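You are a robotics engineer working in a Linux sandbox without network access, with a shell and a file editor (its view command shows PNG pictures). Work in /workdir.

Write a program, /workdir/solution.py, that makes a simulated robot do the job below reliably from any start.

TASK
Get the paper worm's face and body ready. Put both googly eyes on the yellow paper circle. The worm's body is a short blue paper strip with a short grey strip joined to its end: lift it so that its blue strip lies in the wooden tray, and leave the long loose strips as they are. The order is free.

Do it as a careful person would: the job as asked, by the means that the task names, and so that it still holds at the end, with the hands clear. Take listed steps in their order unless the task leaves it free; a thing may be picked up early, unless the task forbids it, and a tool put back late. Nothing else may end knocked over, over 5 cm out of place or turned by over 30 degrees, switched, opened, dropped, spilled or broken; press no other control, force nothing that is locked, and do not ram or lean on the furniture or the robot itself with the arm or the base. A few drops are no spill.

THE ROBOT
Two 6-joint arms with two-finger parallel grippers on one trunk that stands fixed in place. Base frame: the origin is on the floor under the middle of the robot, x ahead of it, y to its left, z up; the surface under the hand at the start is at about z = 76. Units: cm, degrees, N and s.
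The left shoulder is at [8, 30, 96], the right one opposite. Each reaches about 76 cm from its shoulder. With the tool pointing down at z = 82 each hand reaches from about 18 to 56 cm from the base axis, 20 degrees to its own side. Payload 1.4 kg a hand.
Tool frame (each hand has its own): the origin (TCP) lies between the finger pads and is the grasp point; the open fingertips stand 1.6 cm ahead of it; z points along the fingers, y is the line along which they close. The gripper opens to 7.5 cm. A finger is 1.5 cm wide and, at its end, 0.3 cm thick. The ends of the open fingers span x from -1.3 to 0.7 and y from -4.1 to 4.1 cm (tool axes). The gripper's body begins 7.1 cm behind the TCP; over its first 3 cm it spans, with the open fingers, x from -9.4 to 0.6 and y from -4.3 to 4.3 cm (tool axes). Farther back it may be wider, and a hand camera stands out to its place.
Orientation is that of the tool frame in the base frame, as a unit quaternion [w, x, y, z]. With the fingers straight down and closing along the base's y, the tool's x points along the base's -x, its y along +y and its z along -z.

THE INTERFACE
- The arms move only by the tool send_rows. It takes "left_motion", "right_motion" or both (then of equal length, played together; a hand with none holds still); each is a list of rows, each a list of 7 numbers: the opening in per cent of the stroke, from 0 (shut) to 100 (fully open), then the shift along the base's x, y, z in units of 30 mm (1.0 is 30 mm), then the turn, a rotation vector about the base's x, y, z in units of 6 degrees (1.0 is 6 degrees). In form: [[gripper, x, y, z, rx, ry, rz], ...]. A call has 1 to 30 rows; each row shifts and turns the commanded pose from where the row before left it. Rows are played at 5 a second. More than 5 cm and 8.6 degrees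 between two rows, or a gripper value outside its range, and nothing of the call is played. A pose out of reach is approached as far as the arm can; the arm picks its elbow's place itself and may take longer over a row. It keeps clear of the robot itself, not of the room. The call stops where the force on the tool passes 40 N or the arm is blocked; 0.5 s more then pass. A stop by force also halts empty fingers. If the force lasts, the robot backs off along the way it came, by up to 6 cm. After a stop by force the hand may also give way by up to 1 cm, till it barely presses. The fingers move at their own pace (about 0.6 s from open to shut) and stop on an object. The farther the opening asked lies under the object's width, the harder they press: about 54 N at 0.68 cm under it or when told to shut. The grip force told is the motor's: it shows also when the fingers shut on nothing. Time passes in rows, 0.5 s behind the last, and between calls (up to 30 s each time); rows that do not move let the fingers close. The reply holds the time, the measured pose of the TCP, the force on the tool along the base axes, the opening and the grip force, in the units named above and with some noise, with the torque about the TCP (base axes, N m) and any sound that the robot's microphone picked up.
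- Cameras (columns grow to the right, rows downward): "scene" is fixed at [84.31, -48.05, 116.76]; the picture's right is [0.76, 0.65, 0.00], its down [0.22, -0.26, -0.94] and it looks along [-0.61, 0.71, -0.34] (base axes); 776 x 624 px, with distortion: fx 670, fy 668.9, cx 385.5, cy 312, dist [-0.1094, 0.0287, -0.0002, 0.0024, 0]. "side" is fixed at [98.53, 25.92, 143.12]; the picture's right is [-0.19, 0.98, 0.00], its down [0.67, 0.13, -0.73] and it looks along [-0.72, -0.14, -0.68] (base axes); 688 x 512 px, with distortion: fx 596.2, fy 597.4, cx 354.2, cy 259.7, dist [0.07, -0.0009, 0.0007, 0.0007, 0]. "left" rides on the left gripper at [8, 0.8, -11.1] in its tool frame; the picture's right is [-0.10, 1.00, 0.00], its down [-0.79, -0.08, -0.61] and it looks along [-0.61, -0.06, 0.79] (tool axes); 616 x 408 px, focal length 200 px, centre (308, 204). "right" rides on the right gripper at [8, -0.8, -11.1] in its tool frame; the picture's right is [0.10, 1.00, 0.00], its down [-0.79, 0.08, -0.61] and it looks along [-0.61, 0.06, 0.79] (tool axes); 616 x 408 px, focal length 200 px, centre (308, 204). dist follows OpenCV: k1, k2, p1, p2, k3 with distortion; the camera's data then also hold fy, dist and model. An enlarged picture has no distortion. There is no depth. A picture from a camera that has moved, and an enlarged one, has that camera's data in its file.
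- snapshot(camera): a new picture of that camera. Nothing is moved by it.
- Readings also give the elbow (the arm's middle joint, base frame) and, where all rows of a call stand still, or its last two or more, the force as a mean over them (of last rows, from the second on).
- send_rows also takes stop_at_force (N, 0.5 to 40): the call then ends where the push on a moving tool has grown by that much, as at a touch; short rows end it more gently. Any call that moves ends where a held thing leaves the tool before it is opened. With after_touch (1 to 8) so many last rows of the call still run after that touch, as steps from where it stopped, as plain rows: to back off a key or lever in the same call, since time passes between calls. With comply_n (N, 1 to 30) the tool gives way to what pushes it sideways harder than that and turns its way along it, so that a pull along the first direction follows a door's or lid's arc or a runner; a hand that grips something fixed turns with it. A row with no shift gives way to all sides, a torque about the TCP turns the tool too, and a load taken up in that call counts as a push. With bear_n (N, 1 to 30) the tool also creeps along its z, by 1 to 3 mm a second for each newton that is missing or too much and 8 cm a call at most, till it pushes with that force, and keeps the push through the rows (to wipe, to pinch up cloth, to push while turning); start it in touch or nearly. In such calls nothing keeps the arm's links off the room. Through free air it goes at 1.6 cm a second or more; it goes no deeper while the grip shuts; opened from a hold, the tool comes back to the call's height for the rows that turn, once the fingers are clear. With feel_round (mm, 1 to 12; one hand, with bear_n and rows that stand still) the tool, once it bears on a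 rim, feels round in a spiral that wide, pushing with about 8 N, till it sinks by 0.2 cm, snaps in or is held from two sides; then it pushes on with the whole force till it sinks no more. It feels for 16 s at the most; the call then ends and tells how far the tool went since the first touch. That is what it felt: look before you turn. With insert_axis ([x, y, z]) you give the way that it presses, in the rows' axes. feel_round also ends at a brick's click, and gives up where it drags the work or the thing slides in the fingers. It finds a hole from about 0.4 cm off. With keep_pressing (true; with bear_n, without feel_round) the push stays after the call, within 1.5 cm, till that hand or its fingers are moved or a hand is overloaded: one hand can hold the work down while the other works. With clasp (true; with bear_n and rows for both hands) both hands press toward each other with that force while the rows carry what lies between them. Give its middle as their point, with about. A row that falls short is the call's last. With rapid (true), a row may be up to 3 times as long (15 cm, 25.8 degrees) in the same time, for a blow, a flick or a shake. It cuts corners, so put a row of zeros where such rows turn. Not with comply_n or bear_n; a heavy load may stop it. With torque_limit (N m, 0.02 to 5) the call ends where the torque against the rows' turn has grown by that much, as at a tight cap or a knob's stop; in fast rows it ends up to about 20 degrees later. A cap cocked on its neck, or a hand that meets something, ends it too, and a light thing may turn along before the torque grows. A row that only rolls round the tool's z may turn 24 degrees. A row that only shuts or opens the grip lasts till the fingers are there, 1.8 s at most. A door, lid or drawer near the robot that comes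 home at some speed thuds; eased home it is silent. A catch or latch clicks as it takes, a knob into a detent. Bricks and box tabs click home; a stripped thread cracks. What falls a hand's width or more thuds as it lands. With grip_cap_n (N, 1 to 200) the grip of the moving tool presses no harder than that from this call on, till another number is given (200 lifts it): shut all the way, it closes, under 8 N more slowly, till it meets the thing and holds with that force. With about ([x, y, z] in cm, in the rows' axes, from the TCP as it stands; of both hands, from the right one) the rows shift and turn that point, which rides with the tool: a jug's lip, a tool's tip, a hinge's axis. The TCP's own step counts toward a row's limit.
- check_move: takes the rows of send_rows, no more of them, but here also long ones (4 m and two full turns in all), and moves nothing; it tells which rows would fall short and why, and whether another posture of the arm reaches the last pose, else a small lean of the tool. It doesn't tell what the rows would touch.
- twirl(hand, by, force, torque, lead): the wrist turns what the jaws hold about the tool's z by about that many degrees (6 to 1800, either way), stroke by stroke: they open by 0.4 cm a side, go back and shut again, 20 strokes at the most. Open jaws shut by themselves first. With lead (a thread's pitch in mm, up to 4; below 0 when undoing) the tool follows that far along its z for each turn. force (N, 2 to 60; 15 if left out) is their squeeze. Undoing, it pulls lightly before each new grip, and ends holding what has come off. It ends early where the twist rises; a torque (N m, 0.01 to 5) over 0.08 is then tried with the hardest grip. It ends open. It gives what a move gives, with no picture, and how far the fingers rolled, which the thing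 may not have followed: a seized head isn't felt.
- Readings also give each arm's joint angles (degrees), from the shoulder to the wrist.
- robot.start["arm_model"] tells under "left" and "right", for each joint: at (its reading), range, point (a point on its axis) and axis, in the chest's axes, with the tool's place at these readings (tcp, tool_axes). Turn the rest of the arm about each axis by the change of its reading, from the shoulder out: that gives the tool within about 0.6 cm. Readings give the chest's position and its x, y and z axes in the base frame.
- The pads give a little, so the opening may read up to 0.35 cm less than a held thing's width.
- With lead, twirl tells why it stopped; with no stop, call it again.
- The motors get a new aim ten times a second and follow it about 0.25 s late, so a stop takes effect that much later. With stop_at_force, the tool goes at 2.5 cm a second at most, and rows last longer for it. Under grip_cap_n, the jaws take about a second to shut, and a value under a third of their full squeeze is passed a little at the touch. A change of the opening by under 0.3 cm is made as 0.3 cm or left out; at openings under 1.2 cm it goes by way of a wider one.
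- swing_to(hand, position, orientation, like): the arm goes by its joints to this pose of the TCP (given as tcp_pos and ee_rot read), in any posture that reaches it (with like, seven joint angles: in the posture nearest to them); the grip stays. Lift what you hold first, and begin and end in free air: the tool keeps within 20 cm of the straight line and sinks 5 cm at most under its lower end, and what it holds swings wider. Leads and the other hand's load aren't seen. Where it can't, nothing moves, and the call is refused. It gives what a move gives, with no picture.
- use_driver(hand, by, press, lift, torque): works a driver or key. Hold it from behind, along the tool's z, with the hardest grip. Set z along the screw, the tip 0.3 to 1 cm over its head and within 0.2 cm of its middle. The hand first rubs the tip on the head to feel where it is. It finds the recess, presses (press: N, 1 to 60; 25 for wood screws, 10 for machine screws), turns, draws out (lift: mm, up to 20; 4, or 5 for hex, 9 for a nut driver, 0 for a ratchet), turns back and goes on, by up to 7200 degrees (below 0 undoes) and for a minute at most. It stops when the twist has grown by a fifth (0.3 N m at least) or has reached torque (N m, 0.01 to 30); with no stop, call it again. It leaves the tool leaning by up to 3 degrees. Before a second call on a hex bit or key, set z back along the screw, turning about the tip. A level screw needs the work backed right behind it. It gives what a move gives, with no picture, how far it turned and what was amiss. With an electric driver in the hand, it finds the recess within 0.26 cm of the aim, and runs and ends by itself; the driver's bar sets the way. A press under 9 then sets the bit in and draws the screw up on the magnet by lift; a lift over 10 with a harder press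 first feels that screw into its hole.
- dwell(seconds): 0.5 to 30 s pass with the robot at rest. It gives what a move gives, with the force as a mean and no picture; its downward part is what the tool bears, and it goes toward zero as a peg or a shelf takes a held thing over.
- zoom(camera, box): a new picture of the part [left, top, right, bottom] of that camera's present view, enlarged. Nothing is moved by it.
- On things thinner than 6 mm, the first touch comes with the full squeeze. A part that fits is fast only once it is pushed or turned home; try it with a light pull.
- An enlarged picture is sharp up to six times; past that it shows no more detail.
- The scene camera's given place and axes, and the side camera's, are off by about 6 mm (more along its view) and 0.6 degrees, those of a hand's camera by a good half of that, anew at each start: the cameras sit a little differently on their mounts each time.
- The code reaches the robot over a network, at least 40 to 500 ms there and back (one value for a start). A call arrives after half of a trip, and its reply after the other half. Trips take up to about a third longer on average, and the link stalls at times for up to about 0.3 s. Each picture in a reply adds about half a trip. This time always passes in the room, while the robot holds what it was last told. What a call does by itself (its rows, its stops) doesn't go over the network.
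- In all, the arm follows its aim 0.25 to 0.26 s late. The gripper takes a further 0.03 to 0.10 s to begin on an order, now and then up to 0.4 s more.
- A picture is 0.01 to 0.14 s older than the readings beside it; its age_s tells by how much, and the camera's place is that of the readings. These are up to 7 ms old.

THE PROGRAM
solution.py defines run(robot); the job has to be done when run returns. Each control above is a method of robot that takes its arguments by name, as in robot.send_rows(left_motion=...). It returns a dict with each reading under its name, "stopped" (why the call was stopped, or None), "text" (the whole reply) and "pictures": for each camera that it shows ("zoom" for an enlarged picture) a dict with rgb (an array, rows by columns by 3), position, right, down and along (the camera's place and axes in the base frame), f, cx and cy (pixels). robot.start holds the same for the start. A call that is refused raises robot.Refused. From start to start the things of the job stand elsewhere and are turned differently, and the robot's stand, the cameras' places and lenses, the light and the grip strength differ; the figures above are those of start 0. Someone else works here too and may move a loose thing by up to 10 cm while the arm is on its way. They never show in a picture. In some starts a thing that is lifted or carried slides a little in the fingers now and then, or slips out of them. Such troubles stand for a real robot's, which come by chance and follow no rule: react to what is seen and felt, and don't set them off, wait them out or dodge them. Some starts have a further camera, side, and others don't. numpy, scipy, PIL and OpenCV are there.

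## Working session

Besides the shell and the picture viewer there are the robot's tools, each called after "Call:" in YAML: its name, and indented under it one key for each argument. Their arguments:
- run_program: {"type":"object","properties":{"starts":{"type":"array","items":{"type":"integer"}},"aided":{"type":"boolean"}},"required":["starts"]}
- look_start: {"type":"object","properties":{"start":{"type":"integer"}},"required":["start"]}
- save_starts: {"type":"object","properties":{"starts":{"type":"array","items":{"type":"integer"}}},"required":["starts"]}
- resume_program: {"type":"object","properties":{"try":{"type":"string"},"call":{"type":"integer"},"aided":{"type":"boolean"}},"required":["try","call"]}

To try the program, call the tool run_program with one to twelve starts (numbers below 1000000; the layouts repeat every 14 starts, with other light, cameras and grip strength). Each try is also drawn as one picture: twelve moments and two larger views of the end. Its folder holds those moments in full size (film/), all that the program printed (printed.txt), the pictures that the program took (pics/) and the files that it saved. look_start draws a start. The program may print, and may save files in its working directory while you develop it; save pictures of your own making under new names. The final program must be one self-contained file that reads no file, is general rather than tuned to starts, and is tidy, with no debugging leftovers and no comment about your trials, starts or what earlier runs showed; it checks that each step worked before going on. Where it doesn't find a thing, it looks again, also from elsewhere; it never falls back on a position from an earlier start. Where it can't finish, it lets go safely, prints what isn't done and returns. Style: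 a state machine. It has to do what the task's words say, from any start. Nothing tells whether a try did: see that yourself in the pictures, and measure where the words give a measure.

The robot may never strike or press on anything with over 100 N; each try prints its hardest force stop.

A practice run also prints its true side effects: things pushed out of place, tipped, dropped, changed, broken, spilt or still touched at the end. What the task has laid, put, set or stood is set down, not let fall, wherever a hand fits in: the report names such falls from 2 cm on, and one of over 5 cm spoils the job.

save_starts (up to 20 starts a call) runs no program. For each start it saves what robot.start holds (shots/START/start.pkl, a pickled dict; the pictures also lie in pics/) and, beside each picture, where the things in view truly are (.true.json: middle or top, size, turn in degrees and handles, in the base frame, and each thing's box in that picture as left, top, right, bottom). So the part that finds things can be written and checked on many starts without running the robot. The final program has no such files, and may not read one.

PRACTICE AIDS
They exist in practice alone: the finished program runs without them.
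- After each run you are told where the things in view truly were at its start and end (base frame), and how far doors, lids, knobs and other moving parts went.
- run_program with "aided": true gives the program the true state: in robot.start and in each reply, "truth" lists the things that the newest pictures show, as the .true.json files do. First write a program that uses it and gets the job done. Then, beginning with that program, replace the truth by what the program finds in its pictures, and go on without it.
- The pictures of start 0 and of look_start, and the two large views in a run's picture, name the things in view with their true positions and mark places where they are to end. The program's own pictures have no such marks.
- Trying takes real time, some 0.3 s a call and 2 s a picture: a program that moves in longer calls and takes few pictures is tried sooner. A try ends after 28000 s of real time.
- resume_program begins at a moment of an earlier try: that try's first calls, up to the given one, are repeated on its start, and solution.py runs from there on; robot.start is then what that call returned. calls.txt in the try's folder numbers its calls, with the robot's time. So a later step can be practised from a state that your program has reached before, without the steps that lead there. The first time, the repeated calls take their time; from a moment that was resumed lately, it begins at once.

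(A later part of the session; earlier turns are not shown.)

```bash
cd /workdir && ls && wc -l src/*.py && cat src/a_head.py src/b_vision.py
```

```text
col.py
cov.py
det.py
dev1.py
dev2.py
devlib.py
exp.py
fk.pkl
fr.py
hook_h.py
hook_k.py
hook_pinch.py
kin.py
lg.py
loose.py
mont.py
pics
pnp0.py
pnp1.py
pnp2.py
res.py
runs
shape.py
shots
sm.sh
solution.py
src
start0
summ.py
tb.py
tb2.py
tf.py
tp.py
tp2.py
tr.py
tv.py
tv2.py
v
   94 src/a_head.py
  370 src/b_vision.py
   66 src/c_estimate.py
  208 src/d_arm.py
  128 src/e_map.py
  223 src/f_plan.py
  378 src/g_job.py
 1467 total
"""Puts the paper worm's body into the tray and both googly eyes on the yellow circle.

Lengths are in cm, and all places are in the robot's base frame.
"""
import collections
import contextlib
import itertools

import cv2
import numpy as np
from scipy.optimize import least_squares
from scipy.spatial.transform import Rotation

TABLE_Z = 76.0
CIRCLE_RADIUS = 2.7
EYE_RADIUS = 0.75
EYE_HEIGHT = 0.4
TRAY_HALF = np.array([10.0, 7.0])
TRAY_WALL = 0.5
TRAY_RIM_Z = TABLE_Z + 2.5
TRAY_FLOOR_Z = TABLE_Z + 0.5
STRIP_HALF = np.array([9.25, 1.38])
PLATFORM_FRONT_X = 16.3
PLATFORM_TOP_Z = 85.7
FINGER_REACH = 1.6
TRAVEL_Z = TABLE_Z + 9.0
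EYE_OPENING = 3.4
TIGHT_OPENING = 2.4
STRIP_OPENING = 2.2
GRIP_FORCE = 10.0
TOUCH_FORCE = 2.5
PAPER_WIDTH = 0.07
GREY_ANGLE = 75.0
GREY_END = np.array([11.8, 15.3])
GREY_END_HANGING = np.array([7.9, 8.6])
UP = np.array([0.0, 0.0, 1.0])


# ---------------------------------------------------------------- geometry

def at_height(xy, z):
    xy = np.asarray(xy, float)[..., :2]
    return np.concatenate([xy, np.broadcast_to(z, xy.shape[:-1])[..., None]], axis=-1)


def direction(degrees):
    return np.array([np.cos(np.radians(degrees)), np.sin(np.radians(degrees))])


def heading_of(vector):
    return float(np.degrees(np.arctan2(vector[1], vector[0])))


def wrap(degrees, period=360.0):
    return (degrees + period / 2) % period - period / 2


def turn_matrix(rotation_vector):
    return cv2.Rodrigues(np.asarray(rotation_vector, float))[0]


def turn_between(start, end):
    return Rotation.from_matrix(end @ start.T).as_rotvec()


def to_local(points, pose):
    """Points on the table as seen from a pose (x, y, heading)."""
    offset = np.asarray(points, float)[..., :2] - pose[:2]
    return np.stack([offset @ direction(pose[2]), offset @ direction(pose[2] + 90)], axis=-1)


def to_table(points, pose):
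    points = np.asarray(points, float)
    return (np.asarray(pose[:2]) + points[..., :1] * direction(pose[2])
            + points[..., 1:2] * direction(pose[2] + 90))


def hand_axes(heading=0.0, lean=0.0, roll=0.0):
    """Tool axes: fingers down, rolled about themselves, then leant out toward the heading."""
    turn = Rotation.from_euler("ZYZ", [heading, -lean, roll], degrees=True)
    return turn.as_matrix() @ np.diag([-1.0, 1.0, -1.0])


def beyond_tray(points, tray):
    """How far points lie outside the tray's outer outline; below 0 inside it."""
    return (np.abs(to_local(points, tray)) - TRAY_HALF).max(axis=-1)


def surface_height(points, tray):
    return np.where(beyond_tray(points, tray) < 0, TRAY_FLOOR_Z, TABLE_Z)


def ring(centre, radius):
    return at_height([centre[:2] + radius * direction(angle) for angle in range(0, 360, 45)], TABLE_Z)

# ---------------------------------------------------------------- pictures

def grow(mask, pixels):
    kernel = cv2.getStructuringElement(cv2.MORPH_ELLIPSE, (2 * pixels + 1,) * 2)
    return cv2.dilate(mask.astype(np.uint8), kernel) > 0


def tidy(mask):
    kernel = np.ones((3, 3), np.uint8)
    return cv2.morphologyEx(mask.astype(np.uint8), cv2.MORPH_OPEN, kernel) > 0


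def blobs(mask, least_pixels):
    """The connected parts of a mask, largest first."""
    count, labels, stats, _ = cv2.connectedComponentsWithStats(mask.astype(np.uint8))
    for index in sorted(range(1, count), key=lambda i: -stats[i, cv2.CC_STAT_AREA])[:60]:
        if stats[index, cv2.CC_STAT_AREA] >= least_pixels:
            yield labels == index


def pixels_of(mask):
    return np.argwhere(mask)[:, ::-1].astype(float)


def thin_out(points, most):
    return points[np.linspace(0, len(points) - 1, min(most, len(points))).astype(int)]


def outline(blob, beside=None):
    """Points on a blob's outer edge, off the picture's frame and next to the mask `beside`."""
    contours, _ = cv2.findContours(blob.astype(np.uint8), cv2.RETR_EXTERNAL, cv2.CHAIN_APPROX_NONE)
    points = max(contours, key=len)[:, 0].astype(float)
    tangent = np.roll(points, -2, axis=0) - np.roll(points, 2, axis=0)
    outward = tangent[:, ::-1] * [-1, 1] / (np.linalg.norm(tangent, axis=1, keepdims=True) + 1e-9)
    size = np.array(blob.shape[::-1])
    keep = np.all((points > 2) & (points < size - 3), axis=1)
    if beside is not None:
        for distance in (3, 5):
            probe = np.clip(np.round(points + distance * outward), 0, size - 1).astype(int)
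            keep &= beside[probe[:, 1], probe[:, 0]]
    return (points + 0.45 * outward)[keep]


def camera_axes(picture):
    axes = np.array([picture["right"], picture["down"], picture["along"]], float).T
    return Rotation.from_matrix(axes).as_matrix()


class View:
    """A picture without distortion, its colour classes and the camera's place."""

    def __init__(self, picture):
        self.f = float(picture["f"])
        self.centre = np.array([picture["cx"], picture["cy"]], float) - 0.5
        self.position = np.array(picture["position"], float)
        self.axes = camera_axes(picture)
        rgb = np.ascontiguousarray(picture["rgb"])
        if picture.get("dist") is not None:
            ideal = np.array([[self.f, 0, self.centre[0]], [0, self.f, self.centre[1]], [0, 0, 1]])
            real = ideal.copy()
            real[1, 1] = picture.get("fy", self.f)
            rgb = cv2.undistort(rgb, real, np.array(picture["dist"], float), None, ideal)
        self.size = np.array(rgb.shape[1::-1])
        self.confirmed = set()
        self.classify(cv2.GaussianBlur(rgb.astype(np.float32), (0, 0), 0.7) + 1)

    def classify(self, rgb):
        """Balances the colours on the pink table top, then sorts the pixels."""
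        red, green, blue = np.moveaxis(rgb, 2, 0)
        pink = (red > 90) & (red < 250) & (green < 0.74 * red) & (green - blue < 0.16 * red) \
            & (blue < 0.76 * red) & (green > 0.45 * red)
        self.table_level = 180.0
        if pink.mean() > 0.05:
            self.table_level = float(np.median(red[pink]))
            green = green * np.clip(0.62 / np.median((green / red)[pink]), 0.9, 1.1)
            blue = blue * np.clip(0.56 / np.median((blue / red)[pink]), 0.85, 1.15)
        self.light = (red + green + blue) / (3 * self.table_level)
        self.paleness = blue / red
        warmth = (green - blue) / red
        hue = (green - blue) / np.maximum(red - blue, 1)
        self.blue = (blue > red + 0.2 * self.table_level) & (blue > 1.45 * red) & (green > red)
        self.yellow = (warmth > 0.4) & (hue > 0.62) & (hue < 1.1) & (self.light > 0.15)
        self.wood = (hue > 0.33) & (hue < 0.72) & (blue < 0.66 * red) & (warmth > 0.14) \
            & (warmth < 0.52) & (self.light > 0.07)
        self.table = (hue < 0.33) & (green < 0.8 * red) & (blue < 0.85 * red) & (self.light > 0.24)
        self.grey = (green > 0.72 * red) & (blue > 0.8 * red) & ~self.blue

    def project(self, points):
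        local = (np.asarray(points, float) - self.position) @ self.axes
        return self.centre + self.f * local[..., :2] / np.maximum(local[..., 2:], 0.1)

    def rays(self, pixels):
        """Directions in the camera's own axes."""
        return at_height((np.asarray(pixels, float) - self.centre) / self.f, 1.0)

    def ground(self, pixels, z=TABLE_Z):
        return meet_level(self.position, self.rays(pixels) @ self.axes.T, z)

    def contains(self, points, margin=3):
        pixels = self.project(points)
        return np.all((pixels > margin) & (pixels < self.size - 1 - margin), axis=-1)

    def sample(self, mask, points):
        pixels = np.clip(np.round(self.project(points)), 0, self.size - 1).astype(int)
        return mask[pixels[..., 1], pixels[..., 0]] & self.contains(points, 0)


def meet_level(origin, rays, z):
    reach = (z - origin[2]) / np.minimum(rays[..., 2], -1e-3)
    return origin[:2] + reach[..., None] * rays[..., :2]


def in_work_area(xy):
    return (xy[..., 0] > 8) & (xy[..., 0] < 95) & (np.abs(xy[..., 1] - 8) < 58)


class Sighting:
    """A thing in one view: where it stands, and the picture points that show it."""

    def __init__(self, pose, pixels, whole):
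        self.pose = np.array(pose, float)
        self.pixels = pixels
        self.whole = whole


def fit_ring(points):
    middle = points.mean(axis=0)
    offset = points - middle
    a, b, c = np.linalg.lstsq(at_height(2 * offset, 1.0), (offset ** 2).sum(axis=1), rcond=None)[0]
    start = [*(middle + [a, b]), np.sqrt(max(c + a * a + b * b, 1e-6))]
    fit = least_squares(lambda p: np.linalg.norm(points - p[:2], axis=1) - p[2], start,
                        loss="soft_l1", f_scale=0.1)
    return fit.x[:2], fit.x[2], float(np.median(np.abs(fit.fun)))


def find_circle(view):
    for blob in blobs(tidy(view.yellow), 40):
        edge = thin_out(outline(blob, view.table), 60)
        if len(edge) < 14:
            continue
        points = view.ground(edge)
        if not in_work_area(points).all():
            continue
        centre, radius, misfit = fit_ring(points)
        sectors = {int(heading_of(p - centre) // 30) for p in points}
        if 0.72 < radius / CIRCLE_RADIUS < 1.35 and misfit < 0.09 * radius and len(sectors) >= 7:
            return Sighting(centre, edge, len(sectors) >= 8)
    return None


def find_eyes(view, tray):
    """Small pale discs with a dark pupil, lying on the table or the circle."""
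    ground = view.table | view.yellow | view.wood | view.blue
    found = []
    pale = (view.paleness > 0.74) & (view.light > 0.3) & ~view.blue
    dark = view.light < 0.42 * cv2.medianBlur(np.uint8(np.clip(view.light, 0, 2) * 120), 41) / 120
    for blob in blobs(pale | (dark & ~view.blue), 14):
        points = pixels_of(blob)
        if len(points) > 40000 or not in_work_area(view.ground(points.mean(axis=0))):
            continue
        hull = cv2.convexHull(points.astype(np.int32))
        disc = cv2.fillConvexPoly(np.zeros(blob.shape, np.uint8), hull, 1) > 0
        edge = outline(disc)
        if len(edge) < 10:
            continue
        height = surface_height(view.ground(points.mean(axis=0)), tray) + 0.1
        centre, radius, misfit = fit_ring(view.ground(thin_out(edge, 40), height))
        if not (0.62 < radius / EYE_RADIUS < 1.4 and misfit < 0.2 * radius):
            continue
        around = grow(disc, 4) & ~grow(disc, 2)
        darkest, brightest = np.percentile(view.light[disc], [4, 92])
        if ground[around].mean() > 0.7 and darkest < 0.6 * brightest and pale[disc].mean() > 0.3:
            found.append(centre)
    return found


def tray_corners(pose, inset=0.0):
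    return to_table(np.array([[1, 1], [-1, 1], [-1, -1], [1, -1]]) * (TRAY_HALF - inset), pose)


def tray_misfit(pose, origin, rays):
    """How far each ray passes outside the tray's silhouette, as an angle."""
    corners = tray_corners(pose, 0.08)
    low = at_height(corners, TABLE_Z + 0.08) - origin
    high = at_height(corners, TRAY_RIM_Z - 0.08) - origin
    box = np.concatenate([low, high])
    starts = np.concatenate([low, high, low])
    ends = np.concatenate([np.roll(low, 1, axis=0), np.roll(high, 1, axis=0), high])
    normals = np.cross(starts, ends)
    normals /= np.linalg.norm(normals, axis=1, keepdims=True)
    normals *= -np.sign(normals @ box.mean(axis=0))[:, None]
    on_silhouette = (normals @ box.T).max(axis=1) < 1e-6
    if not on_silhouette.any():
        return np.ones(len(rays))
    return (rays @ normals[on_silhouette].T).max(axis=1) / np.linalg.norm(rays, axis=1)


def find_tray(view):
    for blob in itertools.islice(blobs(tidy(view.wood), 500), 5):
        inside = view.ground(thin_out(pixels_of(blob), 500), TABLE_Z + 1.5)
        edge = thin_out(outline(blob, view.table), 120)
        if in_work_area(inside).mean() < 0.95 or len(edge) < 40:
            continue
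        if view.table[grow(blob, 6) & ~grow(blob, 3)].mean() < 0.4:
            continue
        if not 110 < cv2.contourArea(cv2.convexHull(inside.astype(np.float32))) < 900:
            continue
        rays = view.rays(edge) @ view.axes.T
        inner = view.rays(thin_out(pixels_of(blob), 40)) @ view.axes.T
        distance = np.linalg.norm(at_height(inside.mean(axis=0), TABLE_Z) - view.position)

        def misfit(pose):
            spill = np.maximum(tray_misfit(pose, view.position, inner), 0)
            return distance * np.r_[tray_misfit(pose, view.position, rays), spill]

        middle = cv2.minAreaRect(inside.astype(np.float32))[0]
        fit = min((least_squares(misfit, [*middle, heading], loss="soft_l1", f_scale=0.3,
                                 x_scale=[1, 1, 5], max_nfev=25) for heading in (0, 45, 90, 135)),
                  key=lambda result: result.cost)
        if np.median(np.abs(fit.fun[:len(edge)])) < 1.3:
            rim = view.ground(edge, TABLE_Z + 1.5)
            corners_seen = sum(np.linalg.norm(rim - corner, axis=1).min() < 3.0
                               for corner in tray_corners(fit.x))
            return Sighting(fit.x, edge, corners_seen >= 3)
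    return None


class Strip:
    """The body's blue strip, heading from its free end to the end joined to the grey strip."""

    KNOTS = np.linspace(-1, 1, 13) * STRIP_HALF[0]
    ARCH = np.interp(KNOTS, [-6.0, 4.0, STRIP_HALF[0]], [0.03, 0.75, 0.55])
    JOINT_SHARE = np.interp(KNOTS, [-3.0, STRIP_HALF[0]], [0.0, 1.0])

    def __init__(self, pose, heights):
        self.pose = np.array(pose, float)
        self.heights = heights
        self.edge = None
        self.flat = True

    @classmethod
    def resting(cls, pose, tray):
        """The strip as it would lie in this pose: on the table, in the tray or over its rim."""
        inside = beyond_tray(to_table(np.outer(cls.KNOTS, [1, 0]), pose), tray) < 0
        heights = np.where(inside, TRAY_FLOOR_Z + 0.03 + 1.5 * cls.JOINT_SHARE, TABLE_Z + cls.ARCH)
        for crossing in (cls.KNOTS[1:] + cls.KNOTS[:-1])[inside[1:] != inside[:-1]] / 2:
            heights = np.maximum(heights, TRAY_RIM_Z - 0.2 * abs(cls.KNOTS - crossing))
        return cls(pose, heights)

    @property
    def on_table(self):
        return self.heights.max() < TABLE_Z + 1.0

    def points(self, along, across):
        along, across = np.broadcast_arrays(along, across)
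        return at_height(to_table(np.stack([along, across], axis=-1), self.pose),
                         np.interp(along, self.KNOTS, self.heights))

    def surroundings(self, margin):
        length, width = STRIP_HALF + margin
        return self.points(np.linspace(-length, length, 15)[:, None], [-width, width]).reshape(-1, 3)

    def cast(self, view, pixels):
        """The places on the strip's surface that these picture points show."""
        places = view.ground(pixels, self.heights.mean())
        for _ in range(2):
            heights = np.interp(to_local(places, self.pose)[:, 0], self.KNOTS, self.heights)
            places = view.ground(pixels, heights)
        return places

    def misfit(self, view, pixels):
        return (np.abs(to_local(self.cast(view, pixels), self.pose)) - STRIP_HALF).max(axis=1)

    def fitted(self, view, blob):
        """This strip moved onto a blue blob; what the blob doesn't show stays as it is."""
        ground = view.table if self.on_table else view.table | view.wood
        edge = thin_out(outline(blob, ground), 150)
        whole_edge = thin_out(outline(blob), 100)
        if len(edge) < 25:
            return None

        def changed(change):
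            return Strip([*to_table(change[:2], self.pose), self.pose[2] + change[2]],
                         self.heights + (0.0 if self.on_table else change[3]) * self.JOINT_SHARE)

        def misfit(change):
            strip = changed(change)
            return np.r_[strip.misfit(view, edge), np.maximum(strip.misfit(view, whole_edge), 0),
                         change * [0.7, 0.2, 0.1, 0.5]]

        fit = least_squares(misfit, np.zeros(4), loss="soft_l1", f_scale=0.25, x_scale=[1, 1, 5, 1])
        strip = changed(fit.x)
        strip.edge = strip.cast(view, whole_edge)
        face = strip.points(np.linspace(-8.5, 8.5, 35)[:, None], np.linspace(-1.2, 1.2, 9))
        strip.flat = view.sample(view.blue, face).mean() > 0.86
        spill = np.percentile(strip.misfit(view, whole_edge), 95)
        bare = view.sample(view.table, strip.points(np.linspace(-8, 8, 17), 0.0)).mean()
        if np.median(np.abs(fit.fun[:len(edge)])) > 0.35 or spill > 1.2 or bare > 0.15:
            return None
        return strip

    def followed(self, view):
        """This strip as a view shows it near its last place, if only in part."""
        middle = self.points(np.linspace(-9, 9, 37)[:, None], [-1.2, 0.0, 1.2])
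        blob = max(blobs(tidy(view.blue), 120), key=lambda b: view.sample(b, middle).sum(),
                   default=None)
        if blob is None or view.sample(blob, middle).mean() < 0.12:
            return None
        return self.fitted(view, blob)


def find_body(view, tray, last=None):
    """The short blue strip: it is told from the loose ones by its length and the grey strip.

    Where the grey strip doesn't show, the place where it was last known stands in for that.
    """
    for blob in itertools.islice(blobs(tidy(view.blue), 120), 6):
        pixels = thin_out(pixels_of(blob), 2000)
        over_tray = np.mean(beyond_tray(view.ground(pixels, TRAY_RIM_Z), tray) < 0)
        points = view.ground(pixels, TABLE_Z + 0.3 + min(0.8, 3 * over_tray))
        if not in_work_area(points).all():
            continue
        corners = cv2.boxPoints(cv2.minAreaRect(points.astype(np.float32))).astype(float)
        long_side, short_side = sorted([corners[1] - corners[0], corners[2] - corners[1]],
                                       key=np.linalg.norm, reverse=True)
        length, width = np.linalg.norm(long_side), np.linalg.norm(short_side)
        if not (0.8 < length / (2 * STRIP_HALF[0]) < 1.25 and 1.5 < width < 6.0):
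            continue
        options = [Strip.resting([*corners.mean(axis=0), heading_of(sign * long_side)], tray)
                   for sign in (1, -1)]
        beside_end = np.linspace(-2.0, 0.0, 5)[:, None] + length / 2, np.linspace(2.5, 7, 8)
        grey = [view.sample(view.grey, strip.points(*beside_end)).mean() for strip in options]
        if abs(grey[0] - grey[1]) > 0.3:
            strip = options[int(np.argmax(grey))]
        elif last and (over_tray > 0.1 or np.linalg.norm(options[0].pose[:2] - last.pose[:2]) < 4):
            strip = min(options, key=lambda option: abs(wrap(option.pose[2] - last.pose[2])))
        else:
            continue
        strip = strip.fitted(view, blob)
        if strip is not None:
            return strip
    return None


def fingertip_points(opening):
    """The corners of the two fingertips that face the hand's camera, in the tool frame."""
    return np.array([[0.6, side * (opening / 2 + 0.22), 1.6] for side in (-1, 1)])


def find_fingertips(view, expected_pixels, reach):
    """The topmost points of the two dark fingers, where they stand out against what is behind."""
    tips = []
    for column, row in expected_pixels:
        left, top = int(column - reach), int(row - reach)
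        window = view.light[max(top, 0):top + 3 * reach, max(left, 0):left + 2 * reach]
        if window.shape != (3 * reach, 2 * reach):
            return None
        finger, behind = np.percentile(window, 5), np.percentile(window[:reach // 2], 20)
        if behind < 2 * finger:
            return None
        window = cv2.resize(window, None, fx=4, fy=4, interpolation=cv2.INTER_LINEAR)
        dark = next(blobs(window < 0.55 * finger + 0.45 * behind, 100), None)
        if dark is None or dark[0].any() or not dark[-1].any():
            return None
        points = pixels_of(dark)
        cap = points[points[:, 1] <= points[:, 1].min() + 0.6 * reach]
        tips.append((np.array([cap[:, 0].mean(), points[:, 1].min()]) - 1.5) / 4 + [left, top])
    return np.array(tips)
```

```bash
cd /workdir && cat src/c_estimate.py src/d_arm.py src/e_map.py
```

```text
# ---------------------------------------------------------------- estimation

class Estimate:
    """An iterated Kalman filter over named parts: arm errors, camera errors and places."""

    def __init__(self):
        self.slots = {}
        self.mean = np.zeros(0)
        self.spread = np.zeros((0, 0))

    def __contains__(self, name):
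        return name in self.slots

    def __getitem__(self, name):
        return self.mean[self.slots[name]].copy()

    def set(self, name, value, sigma):
        """Starts a part anew, with no ties to the others."""
        count = len(sigma)
        if name not in self.slots:
            self.slots[name] = len(self.mean) + np.arange(count)
            self.mean = np.pad(self.mean, (0, count))
            self.spread = np.pad(self.spread, (0, count))
        self.fade(name, 0.0, sigma)
        self.mean[self.slots[name]] = value

    def fade(self, name, kept, sigma):
        """Lets a part drift back toward zero, with the given uncertainty."""
        slot = self.slots[name]
        self.mean[slot] *= kept
        self.spread[slot] *= kept
        self.spread[:, slot] *= kept
        self.blur(name, np.sqrt(1 - kept ** 2) * np.array(sigma))

    def blur(self, name, sigma):
        slot = self.slots[name]
        self.spread[slot, slot] += np.square(sigma)

    def update(self, names, misfit, gate=np.inf):
        """Takes in a measurement, unless that would move the parts by over `gate` sigmas."""
        index = np.concatenate([self.slots[name] for name in names])
        cuts = np.cumsum([len(self.slots[name]) for name in names])[:-1]
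        prior, spread = self.mean[index], self.spread[np.ix_(index, index)]

        def evaluate(values):
            return misfit(dict(zip(names, np.split(values, cuts))))

        values = prior
        for iteration in range(6):
            residual = evaluate(values)
            slopes = np.array([evaluate(values + step) - residual
                               for step in 1e-3 * np.eye(len(index))]).T / 1e-3
            weight = 1 / np.sqrt(1 + np.square(residual / (1.0 if iteration > 1 else 30.0)))
            residual, slopes = weight * residual, weight[:, None] * slopes
            gain = np.linalg.solve(slopes @ spread @ slopes.T + np.eye(len(residual)), slopes).T
            pull = gain @ (slopes @ (values - prior) - residual)
            values = prior + spread @ pull
        if pull @ spread @ pull > gate ** 2 or np.median(np.abs(evaluate(values))) > 1.5:
            return False
        ties = self.spread[:, index]
        self.mean = self.mean + ties @ pull
        self.spread = self.spread - ties @ gain @ slopes @ ties.T
        self.spread = (self.spread + self.spread.T) / 2
        return True


# ---------------------------------------------------------------- arms

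class Setback(Exception):
    """A step didn't work; the job goes back to looking."""


class Arm:
    """One arm: where its hand truly is, and moves that make up for the joints' friction."""

    OFFSET_SIGMA = [1.0, 1.0, 1.0, 3.0, 3.0, 4.5]
    FLEX_SIGMA = [0.15, 0.2, 0.2, 0.35, 0.35, 0.35]
    FRICTION = np.array([0.22, 0.7, 0.4, 0.3, 0.3, 0.3])
    SAG = np.array([0.0, -0.1, 0.0, 0.2, 0.0, 0.0])
    STIFFNESS = 100 * np.array([80.0, 80.0, 80.0, 12.0, 12.0, 12.0])

    def __init__(self, robot, side, estimate):
        self.robot, self.side, self.estimate = robot, side, estimate
        model = robot.start["arm_model"][side]
        chest = np.array(robot.start["chest position"])
        chest_axes = np.array(robot.start["chest axes"])
        self.used = [index for index, axis in enumerate(model["axis"]) if any(axis)]
        self.rest_joints = np.array(model["at"])[self.used]
        self.limits = np.array(model["range"])[self.used].T
        self.joint_points = np.array(model["point"])[self.used] @ chest_axes + chest
        self.joint_axes = np.array(model["axis"])[self.used] @ chest_axes
        self.rest_tcp = np.array(model["tcp"]) @ chest_axes + chest
        self.rest_axes = Rotation.from_matrix((model["tool_axes"] @ chest_axes).T).as_matrix()
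        self.base = self.joint_points[0, :2]

        self.read(robot.start)
        self.opening = self.width
        self.command, self.push = self.joints.copy(), np.zeros(6)
        self.lag = np.array([self.SAG - self.FRICTION, self.SAG + self.FRICTION])
        self.flex_joints = self.joints.copy()
        as_read, axes_as_read = self.forward(self.joints)[:2]
        camera = robot.start["pictures"][side]
        self.camera_position = (camera["position"] - as_read) @ axes_as_read
        self.camera_axes = axes_as_read.T @ camera_axes(camera)

        self.parts = [f"{side} offsets", f"{side} flex", f"{side} base"]
        for name, sigma in zip(self.parts, [self.OFFSET_SIGMA, self.FLEX_SIGMA, [2.0] * 3]):
            estimate.set(name, 0.0, sigma)
        estimate.update(self.parts, lambda values: (self.pose(values)[0] - as_read) / 0.7)

    def read(self, reply):
        w, x, y, z = reply[f"{self.side}_ee_rot"]
        self.joints = self.inverse(np.array(reply[f"{self.side}_tcp_pos"]),
                                   Rotation.from_quat([x, y, z, w]).as_matrix(),
                                   np.array(reply[f"{self.side}_joint angles"])[self.used])[0]
        self.width = float(reply[f"{self.side}_gripper_width"])

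    def forward(self, joints):
        """The tool's place and axes for these joint angles, and how they change with them."""
        turn, shift, points, axes = np.eye(3), np.zeros(3), [], []
        angles = np.radians(joints - self.rest_joints)
        for point, axis, angle in zip(self.joint_points, self.joint_axes, angles):
            points.append(turn @ point + shift)
            axes.append(turn @ axis)
            turn = turn @ turn_matrix(axis * angle)
            shift = points[-1] - turn @ point
        position = turn @ self.rest_tcp + shift
        return position, turn @ self.rest_axes, np.array(points), np.array(axes)

    def inverse(self, position, axes, joints):
        """Joint angles for a pose, and by how much they miss it."""
        for _ in range(25):
            now, now_axes, points, joint_axes = self.forward(joints)
            error = np.r_[position - now, 20 * turn_between(now_axes, axes)]
            if np.linalg.norm(error) < 0.004:
                break
            slopes = np.hstack([np.cross(joint_axes, now - points), 20 * joint_axes]).T
            step = np.degrees(np.linalg.solve(slopes.T @ slopes + 0.5 * np.eye(6), slopes.T @ error))
            joints = np.clip(joints + step / max(1.0, np.abs(step).max() / 20), *self.limits)
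        return joints, float(np.linalg.norm(error))

    def pose(self, values=None, joints=None):
        """Where the tool truly is: its readings, corrected by the estimated errors."""
        offsets, flex, base = [(values or self.estimate)[name] for name in self.parts]
        position, axes = self.forward((self.joints if joints is None else joints) + offsets + flex)[:2]
        return position + base, axes

    def joints_for(self, position, axes, near):
        offsets, flex, base = [self.estimate[name] for name in self.parts]
        joints, miss = self.inverse(position - base, axes, near + offsets + flex)
        return joints - offsets - flex, miss

    def posture_for(self, position, axes):
        near = self.rest_joints.copy()
        swing = heading_of(position[:2] - self.base) - heading_of(self.rest_tcp[:2] - self.base)
        near[0] += wrap(swing) * self.joint_axes[0, 2]
        return self.joints_for(position, axes, near)

    def reaches(self, position, axes):
        joints, miss = self.posture_for(position, axes)
        return miss < 0.05 and np.all((joints > self.limits[0] + 5) & (joints < self.limits[1] - 5))

    def loosen(self):
        """What was learnt of the arm's flex holds only near the posture it was learnt in."""
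        travel = np.linalg.norm(self.joints - self.flex_joints)
        self.estimate.fade(self.parts[1], np.exp(-0.03 - travel / 60), self.FLEX_SIGMA)
        self.flex_joints = self.joints.copy()

    def play(self, commands, **options):
        """Sends a series of joint commands as rows."""
        rows, last = [], self.forward(self.command)
        for command in commands:
            pose = self.forward(command)
            shift, turn = pose[0] - last[0], np.degrees(turn_between(last[1], pose[1]))
            count = int(1 + max(np.linalg.norm(shift) / 4.8, np.linalg.norm(turn) / 8.3))
            rows += [[self.opening / 0.075, *(shift / 3 / count), *(turn / 6 / count)]] * count
            last = pose
        self.command = commands[-1]
        for first in range(0, len(rows), 30):
            motion = np.array(rows[first:first + 30])
            motion[:, 0] = np.clip(motion[:, 0], 0, 100)
            reply = self.robot.send_rows(**{f"{self.side}_motion": motion.tolist()}, **options)
            self.read(reply)
            trouble = reply["stopped"] or next((key for key in reply if "approached" in key), None)
            if trouble:
                self.command, self.push = self.joints.copy(), np.zeros(6)
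                raise Setback(f"the {self.side} arm stopped: {trouble}")

    def push_for(self, force):
        """How far the joints' commands must lie beyond them to press down with this force."""
        position, _, points, axes = self.forward(self.joints)
        return np.degrees(-force * np.cross(axes, position - points)[:, 2] / self.STIFFNESS)

    def move(self, position, axes=None, pace=3.0, force=0.0):
        """A straight move at `pace` cm a row that ends pressing down with `force` newtons.

        Through free air it also learns how far the joints lag behind their commands.
        """
        start, start_axes = self.pose()
        axes = start_axes if axes is None else axes
        swing = np.linalg.norm(turn_between(start_axes, axes))
        first, was_pressing = self.joints, self.push.any()
        last = (self.posture_for(position, axes) if swing > 0.5
                else self.joints_for(position, axes, first))[0]
        count = int(np.ceil(max(np.linalg.norm(position - start), 25 * swing) / pace + 1e-6))
        shares = np.arange(1, count + 1) / count
        if count > 2:
            shares = np.r_[0.4, np.arange(1.2, count - 1), count - 1, count - 0.3, count] / count
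        lag = np.clip(self.command - first - self.push, self.lag[0] - 0.2, self.lag[1] + 0.2)
        joints, way, path = first, np.zeros(6), []
        for share in shares:
            between = first + share * (last - first)
            turned = (self.pose(joints=between)[1] if swing > 0.5
                      else turn_matrix(share * turn_between(start_axes, axes)) @ start_axes)
            goal = self.joints_for(start + share * (position - start), turned, between)[0]
            stride = (goal - joints) / 0.08
            lag = lag + (np.where(stride > 0, *self.lag[::-1]) - lag) * np.minimum(abs(stride), 1)
            way = np.clip(way + stride, -1, 1)
            joints = goal
            path.append(goal + lag)
        commands = [command + (self.push if force else 0.0) for command in path + path[-1:]]
        self.push = self.push_for(force)
        commands += [path[-1] + self.push] * (2 if force else 0)
        self.play(np.clip(commands, self.limits[0] + 0.2, self.limits[1] - 0.2))
        if not force and not was_pressing:
            error = np.clip(joints - self.joints, -1, 1) * (abs(way) > 0.9)
            self.lag = np.sort(self.lag + error * np.where([way < 0, way > 0], 0.8, 0.4), axis=0)

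    def settle(self, position, axes, within=0.15, pace=3.0):
        for _ in range(4):
            self.move(position, axes, pace)
            if np.linalg.norm(self.pose()[0] - position) < within:
                break

    def touch_down(self, position, axes):
        """Lowers the hand till it rests, pressing lightly. Gives its height over `position`."""
        self.settle(position + 1.1 * UP, axes)
        for depth in (0.2, 0.8):
            self.move(position - depth * UP, axes, pace=0.35, force=TOUCH_FORCE)
            height = self.pose()[0][2] - position[2]
            if height > -depth - 0.1:
                return height
        raise Setback("the hand met nothing where the surface should be")

    def drag(self, position, axes):
        """Slides the resting hand to a pose at the same height."""
        aim = at_height(position, self.pose()[0][2] - 0.1)
        for _ in range(3):
            self.move(aim, axes, pace=0.6, force=TOUCH_FORCE)
            short = (position - self.pose()[0]) * [1, 1, 0]
            if not 0.3 < np.linalg.norm(short) < 2.0:
                break
            aim = aim + 0.8 * short

    def learn_height(self, height):
        self.estimate.update(self.parts, lambda values: (self.pose(values)[0][2:] - height) / 0.1)

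    def rise(self, height, pace=3.0):
        position = self.pose()[0]
        if position[2] < height - 0.5:
            self.move(at_height(position, height), pace=pace)

    def travel(self, position, axes):
        """Goes to a pose by way of the travel height."""
        self.rise(TRAVEL_Z)
        self.move(at_height(position, max(position[2], TRAVEL_Z)), axes)
        if position[2] < TRAVEL_Z:
            self.move(position, axes, pace=2.0)

    def set_opening(self, opening, **options):
        self.opening = opening
        self.play([self.command] * 5, **options)


# ---------------------------------------------------------------- the table as seen

class Scene:
    """Keeps the places of the things, and calibrates cameras and arms on the tray and circle."""

    def __init__(self, robot):
        self.robot = robot
        self.estimate = Estimate()
        self.arms = {side: Arm(robot, side, self.estimate) for side in ("left", "right")}
        self.fixed_cameras = [name for name in ("side", "scene") if name in robot.start["pictures"]]
        for camera in self.fixed_cameras:
            self.estimate.set(camera, 0.0, [0.6] * 3 + [0.6, 0.6, 1.0])
        for camera in self.arms:
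            self.estimate.set(camera, 0.0, [0.35] * 3 + [0.25, 0.25, 0.4])
        self.eyes = []
        self.body = None

    @property
    def tray(self):
        return self.estimate["tray"] if "tray" in self.estimate else None

    @property
    def circle(self):
        return self.estimate["circle"] if "circle" in self.estimate else None

    def look(self, camera):
        reply = self.robot.snapshot(camera=camera)
        return self.take_in(camera, reply["pictures"][camera])

    def take_in(self, camera, picture):
        """Makes a view of a picture, learns from it, and gives it its corrected place."""
        view = View(picture)
        arm = self.arms.get(camera)
        parts = [camera] + (arm.parts if arm else [])
        tool, tool_axes = arm.forward(arm.joints)[:2] if arm else (np.zeros(3), np.eye(3))
        mount, mount_axes = (view.position - tool) @ tool_axes, tool_axes.T @ view.axes

        def mounted(values):
            return (mount + mount_axes @ values[camera][3:],
                    mount_axes @ turn_matrix(np.radians(values[camera][:3])))

        def place(values):
            position, axes = mounted(values)
            if arm is None:
                return position, axes
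            hand, hand_turn = arm.pose(values)
            return hand + hand_turn @ position, hand_turn @ axes

        if arm:
            arm.loosen()
            self.learn_from_fingertips(camera, view, mounted)
        for learn in (self.learn_from_tray, self.learn_from_circle):
            view.position, view.axes = place(self.estimate)
            learn(view, parts, place)
        view.position, view.axes = place(self.estimate)
        return view

    def learn_from_fingertips(self, camera, view, mounted):
        arm = self.arms[camera]
        if arm.width < 2.0:
            return
        points = fingertip_points(arm.width)

        def expected(values):
            view.position, view.axes = mounted(values)
            return view.project(points)

        tips = find_fingertips(view, expected(self.estimate), 12)
        if tips is not None:
            self.estimate.update([camera], lambda values: (expected(values) - tips).ravel() / 1.2, 4)

    def learn_from_tray(self, view, parts, place):
        tray = find_tray(view)
        if tray is None:
            return
        rays = view.rays(tray.pixels)
        sigma = max(0.1 / np.linalg.norm(at_height(tray.pose, TABLE_Z) - view.position), 1.2 / view.f)

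        def misfit(values):
            position, axes = place(values)
            return tray_misfit(values["tray"], position, rays @ axes.T) / (2 * sigma)

        if self.learn_place("tray", tray, np.array([5.0, 5.0, 20.0]), parts, misfit):
            view.confirmed.add("tray")

    def learn_from_circle(self, view, parts, place):
        circle = find_circle(view)
        if circle is None:
            return
        rays = view.rays(circle.pixels)
        offset = at_height(circle.pose, TABLE_Z) - view.position
        sigma = max(0.05, (offset @ offset) / abs(offset[2]) / view.f)

        def misfit(values):
            position, axes = place(values)
            points = meet_level(position, rays @ axes.T, TABLE_Z + 0.03)
            return (np.linalg.norm(points - values["circle"], axis=1) - CIRCLE_RADIUS) / (2 * sigma)

        if self.learn_place("circle", circle, np.array([5.0, 5.0]), parts, misfit):
            view.confirmed.add("circle")

    def learn_place(self, name, sighting, sigma, parts, misfit):
        """A thing that is clearly not where it was has been moved, and is placed anew."""
        if name in self.estimate:
            self.estimate.blur(name, sigma / 200)
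            if self.estimate.update(parts + [name], misfit, gate=5.5):
                return True
        if not sighting.whole:
            return False
        self.estimate.set(name, sighting.pose, sigma)
        return self.estimate.update(parts + [name], misfit)

    def note_eyes(self, view):
        """Keeps the eyes seen now, and those known before unless their place shows empty."""
        seen = find_eyes(view, self.tray)
        bare = view.table | view.yellow
        kept = [eye for eye in self.eyes
                if all(np.linalg.norm(eye - other) > 1.3 for other in seen)
                and view.sample(bare, np.vstack([ring(eye, 0.3), ring(eye, 0.7)])).mean() < 0.9]
        self.eyes = (seen + kept)[:2]
        return seen

    def note_body(self, view):
        body = find_body(view, self.tray, self.body)
        self.body = body or self.body
        return body
```

```bash
cd /workdir && cat src/f_plan.py
```

```text
# ---------------------------------------------------------------- planning

def box_sides(x_range, half_width, z_range):
    return list(itertools.product(np.arange(*x_range), (-half_width, half_width), np.arange(*z_range)))


GRIPPER_WRIST_AND_CAMERA = np.array(box_sides((-9.4, 1.0), 4.5, (-10.1, -7.0))
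                                    + box_sides((-8.4, 0.0), 4.0, (-20.0, -10.0))
                                    + box_sides((1.0, 10.5), 2.4, (-13.5, -9.0)))


def hand_outline(position, axes, opening):
    """Points on the outside of the hand."""
    fingers = [[x, side * (opening / 2 + 0.3 + 0.37 * back), FINGER_REACH - back]
               for back in np.arange(0.0, 7.4, 0.4) for side in (-1, 1)
               for x in np.linspace(0.7, -1.0 - 1.1 * back, 7)]
    return position + np.vstack([fingers, GRIPPER_WRIST_AND_CAMERA]) @ axes.T


def clearance(position, axes, opening, tray=None, eyes=()):
    """The least gap between the hand and the robot's platform, the tray's walls and these eyes."""
    points = hand_outline(position, axes, opening)
    gaps = [np.maximum(points[:, 0] - PLATFORM_FRONT_X, points[:, 2] - PLATFORM_TOP_Z) - 1.5]
    if tray is not None:
        beside_wall = np.abs(beyond_tray(points, tray) + TRAY_WALL / 2) - TRAY_WALL / 2
        gaps.append(np.maximum(beside_wall, points[:, 2] - TRAY_RIM_Z))
    for eye in eyes:
        beside_eye = np.linalg.norm(points[:, :2] - eye, axis=1) - EYE_RADIUS
        gaps.append(np.maximum(beside_eye, 2 * (points[:, 2] - TABLE_Z - EYE_HEIGHT)))
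    return float(np.min(gaps))


def cheapest(options, is_feasible, complaint):
    """The first feasible one of (cost, ...) options, without its cost."""
    for _, *option in sorted(options, key=lambda entry: entry[0]):
        with contextlib.suppress(Setback):
            if is_feasible(*option):
                return option
    raise Setback(complaint)


def viewpoints(arm, points, orientations):
    """Hand poses to look from; they cost less the more of the points show past the fingers."""
    for handicap, axes in orientations:
        camera_turn = axes @ arm.camera_axes
        for distance in np.arange(16.0, 42.0, 3.0):
            camera = points.mean(axis=0) - distance * camera_turn @ [0.0, -0.44, 0.9]
            position = camera - axes @ arm.camera_position
            local = (points - camera) @ camera_turn
            column, row = local[:, :2].T / np.maximum(local[:, 2], 0.1)
            seen = (abs(column) < 1.4) & (row > -0.95) \
                & (row < -0.18 + 0.9 * np.maximum(abs(column) - 0.3, 0))
            if position[2] >= TRAVEL_Z - 1:
                yield 12 * (1 - seen.mean()) + handicap + distance / 15, arm, position, axes


def plan_look(arms, points, change, pinch_axes=None):
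    """The arm and pose that best look down on the points; `change` swings the view round."""
    options = []
    for rank, arm in enumerate(arms):
        radial = heading_of(points.mean(axis=0)[:2] - arm.base) + (0, 25, -25)[change % 3]
        orientations = [(0.8 * rank + (lean + 10) / 25 + abs(turn) / 200, hand_axes(radial + turn, lean))
                        for lean in (-10, 0, 12, 24, 34) for turn in (0, -35, 35, -70, 70)]
        if pinch_axes is not None and rank == 0:
            orientations.append((0.0, pinch_axes))
        options += viewpoints(arm, points, orientations)
    return cheapest(options, lambda arm, *pose: clearance(*pose, EYE_OPENING) > 1 and arm.reaches(*pose),
                    "no place to look from is within reach")


class Pinch:
    """A way to take the blue strip by its faces, one finger slid under its arched edge."""

    ALONG = 3.3
    START, END, HELD = 2.8, 0.1, 1.1

    def __init__(self, arm, side, skew, lean):
        self.arm, self.side, self.skew, self.lean = arm, side, skew, lean

    def pose(self, body, outside, height=TABLE_Z, lean=None, pitch=0.0):
        """The open lower fingertip at this height, so far outside the strip's middle line.

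        A pitch raises the joint, which a skew hand would otherwise bend down.
        """
        pitched = turn_matrix(at_height(np.radians(pitch) * direction(body[2] - 90), 0.0))
        axes = pitched @ hand_axes(body[2] - self.side * (90 - self.skew), lean or self.lean,
                                   self.side * 90)
        along = self.ALONG - (outside - self.HELD) * np.tan(np.radians(self.skew))
        tip = at_height(to_table([along, self.side * outside], body), height)
        return tip - axes @ [0.0, self.side * (STRIP_OPENING / 2 + 0.3), FINGER_REACH], axes

    def fits(self, position, axes, tray, gap=0.3):
        return clearance(position, axes, STRIP_OPENING, tray) > gap and self.arm.reaches(position, axes)

    def carried(self, body, tray):
        """Just above the rim, with the hand as flat as it can be, so that the strip hangs least."""
        options = [(-lean, *self.pose(body, self.HELD, TRAY_RIM_Z + 2.2, lean, 3.0))
                   for lean in (60, 54, 48, 42)]
        return cheapest(options, lambda *pose: self.fits(*pose, tray), "the body can't be carried")

    def raised(self, body, tray):
        """So high that the grey strip hangs clear; turned about its end if the wrist needs that."""
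        options = []
        for turn, lean, height in itertools.product(range(-60, 61, 12), (60, 54, 48), (15, 9, 2.2)):
            heading = body[2] + turn
            place = to_table(-GREY_END_HANGING, [*to_table(GREY_END_HANGING, body), heading])
            options.append((abs(turn) / 14 - lean / 8 - height,
                            *self.pose([*place, heading], self.HELD, TRAY_RIM_Z + height, lean, 3.0)))
        return cheapest(options, lambda *pose: self.fits(*pose, tray), "the body can't be raised")

    def hovering(self, goal, tray):
        """Raised, with the grey strip's end hanging over the place where it is to lie."""
        return self.raised([*to_table(GREY_END - GREY_END_HANGING, goal), goal[2]], tray)

    def laid(self, goal, tray):
        options = [(height - lean / 30, *self.pose(goal, self.HELD, TRAY_FLOOR_Z + height, lean, 12.0))
                   for height in np.arange(0.5, 2.5, 0.2) for lean in (55, 50, 45, 40)]
        return cheapest(options, lambda *pose: self.fits(*pose, tray), "the body can't be laid")

    def plan_lay(self, body, tray):
        """The diagonal of the tray to lay the strip on, such that the grey strip trails behind."""
        tail = to_table(GREY_END, body)
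        options = []
        for slant in (-27, 27, 153, 207):
            goal = np.array([*tray[:2], tray[2] + slant])
            trailing = heading_of(tail - to_table([STRIP_HALF[0] - 1.5, 0.0], goal))
            options.append((abs(wrap(goal[2] + GREY_ANGLE - trailing)), goal))
        return cheapest(options, lambda goal: self.carried(goal, tray) and self.laid(goal, tray),
                        "the tray can't be reached with the body")[0]


def pushes_grey_strip(body, goal):
    """Whether a low carry would shove the grey strip's end into the loose strips."""
    shift = to_table(GREY_END, goal) - to_table(GREY_END, body)
    return shift @ direction(body[2] + GREY_ANGLE) > 4.0


def plan_pinch(arms, body, tray):
    def is_feasible(pinch):
        slide = [pinch.pose(body, outside) for outside in (Pinch.START, Pinch.END - 0.6)]
        return all(pinch.fits(*pose, tray, 0.4) for pose in slide) \
            and pinch.carried(body, tray) and pinch.plan_lay(body, tray).size

    options = [(3 * rank + 3 * (side < 0) + abs(skew - 22) / 15 + (65 - lean) / 8,
                Pinch(arm, side, skew, lean))
               for (rank, arm), side, skew, lean in itertools.product(
                   enumerate(arms), (1, -1), (0, 12, 24, 32, 40, 48, 56), (65, 57, 50))]
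    return cheapest(options, is_feasible, "the body can't be reached")[0]


def upright_pose(spot, height, heading, lean):
    """Both fingertips on a surface, one on each side of a spot."""
    axes = hand_axes(heading, lean)
    return at_height(spot, height) - axes @ [0.015 * lean - 0.1, 0.0, FINGER_REACH], axes


def twist_cost(arm, spot, heading):
    return abs(wrap(heading - heading_of(spot[:2] - arm.base))) / 45


def reaches_from_above(arm, position, axes):
    """Whether the arm gets down to a pose without being at full stretch."""
    beyond = position[:2] + 1.5 * direction(heading_of(position[:2] - arm.base))
    return arm.reaches(position, axes) and arm.reaches(at_height(beyond, TRAVEL_Z), axes)


def plan_press(arms, strip, goal, tray):
    """An arm, an opening, and poses that press on the strip where it lies and where it is to go."""
    grips = [(turn, opening) for turn in (90, -90) for opening in (4.5, 3.0)]
    grips += [(turn, 1.3) for turn in range(-180, 180, 30)]
    options = []
    for along, (turn, opening), lean in itertools.product(np.arange(-7.5, 6, 1.5), grips, (0, 15)):
        spots = np.array([to_table([along, 0.0], pose) for pose in (strip.pose, goal)])
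        heights = surface_height(spots, tray)
        if abs(along) + opening / 2 > STRIP_HALF[0] - 0.8 or heights.min() < surface_height(goal, tray):
            continue
        poses = [upright_pose(spot, heights[0], pose[2] + turn, lean)
                 for spot, pose in zip(spots, (strip.pose, goal))]
        gap = min(clearance(*pose, opening, tray) for pose in poses)
        if gap > 0.25 and heights[0] == heights[1]:
            cost = abs(along + 1.5) / 4 - opening / 2 + lean / 15 - 3 * min(gap, 1.0)
            options += [(cost + 3 * rank + twist_cost(arm, spots[0], strip.pose[2] + turn) / 3,
                         arm, opening, poses) for rank, arm in enumerate(arms)]
    return cheapest(options, lambda arm, _, poses: all(reaches_from_above(arm, *p) for p in poses),
                    "there is no room to press on the body")


def plan_upright(arm, spot, openings, tray, eyes):
    """The cost, opening and pose with which the fingers best fit round a spot."""
    options = []
    for heading, lean, opening in itertools.product(range(-180, 180, 10), (0, 8, 16, 26), openings):
        pose = upright_pose(spot, surface_height(spot, tray), heading, lean)
        gap = clearance(*pose, opening, tray, eyes)
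        cost = twist_cost(arm, spot, heading) + lean / 5 + 2 * (openings[0] - opening) \
            + 8 * max(0.9 - gap, 0.0)
        if gap > 0.0:
            options.append((cost, cost, opening, pose))
    return cheapest(options, lambda cost, opening, pose: reaches_from_above(arm, *pose),
                    "there is no room for the fingers")


def spot_for_eye(arm, circle, others):
    """The first eye goes to the circle's near side, the second opposite the first."""
    for other in others:
        offset = np.linalg.norm(circle - other)
        if offset < CIRCLE_RADIUS:
            return circle + np.clip(2.4 - offset, 0.9, 1.65) * direction(heading_of(circle - other))
    return circle - 1.2 * direction(heading_of(circle - arm.base))


def plan_eye(arms, eye, others, circle, tray):
    """The arm, opening and pose with which an eye is best taken to the circle."""
    options = []
    for rank, arm in enumerate(arms):
        with contextlib.suppress(Setback):
            taking, opening, pose = plan_upright(arm, eye, (EYE_OPENING, TIGHT_OPENING), tray, others)
            placing = plan_upright(arm, spot_for_eye(arm, circle, others), (TIGHT_OPENING,), tray, others)
            options.append((2 * rank + taking + placing[0] / 2, arm, opening, pose))
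            if options[0][0] < 2:
                break
    return cheapest(options, lambda *_: True, "an eye can't be reached")
```

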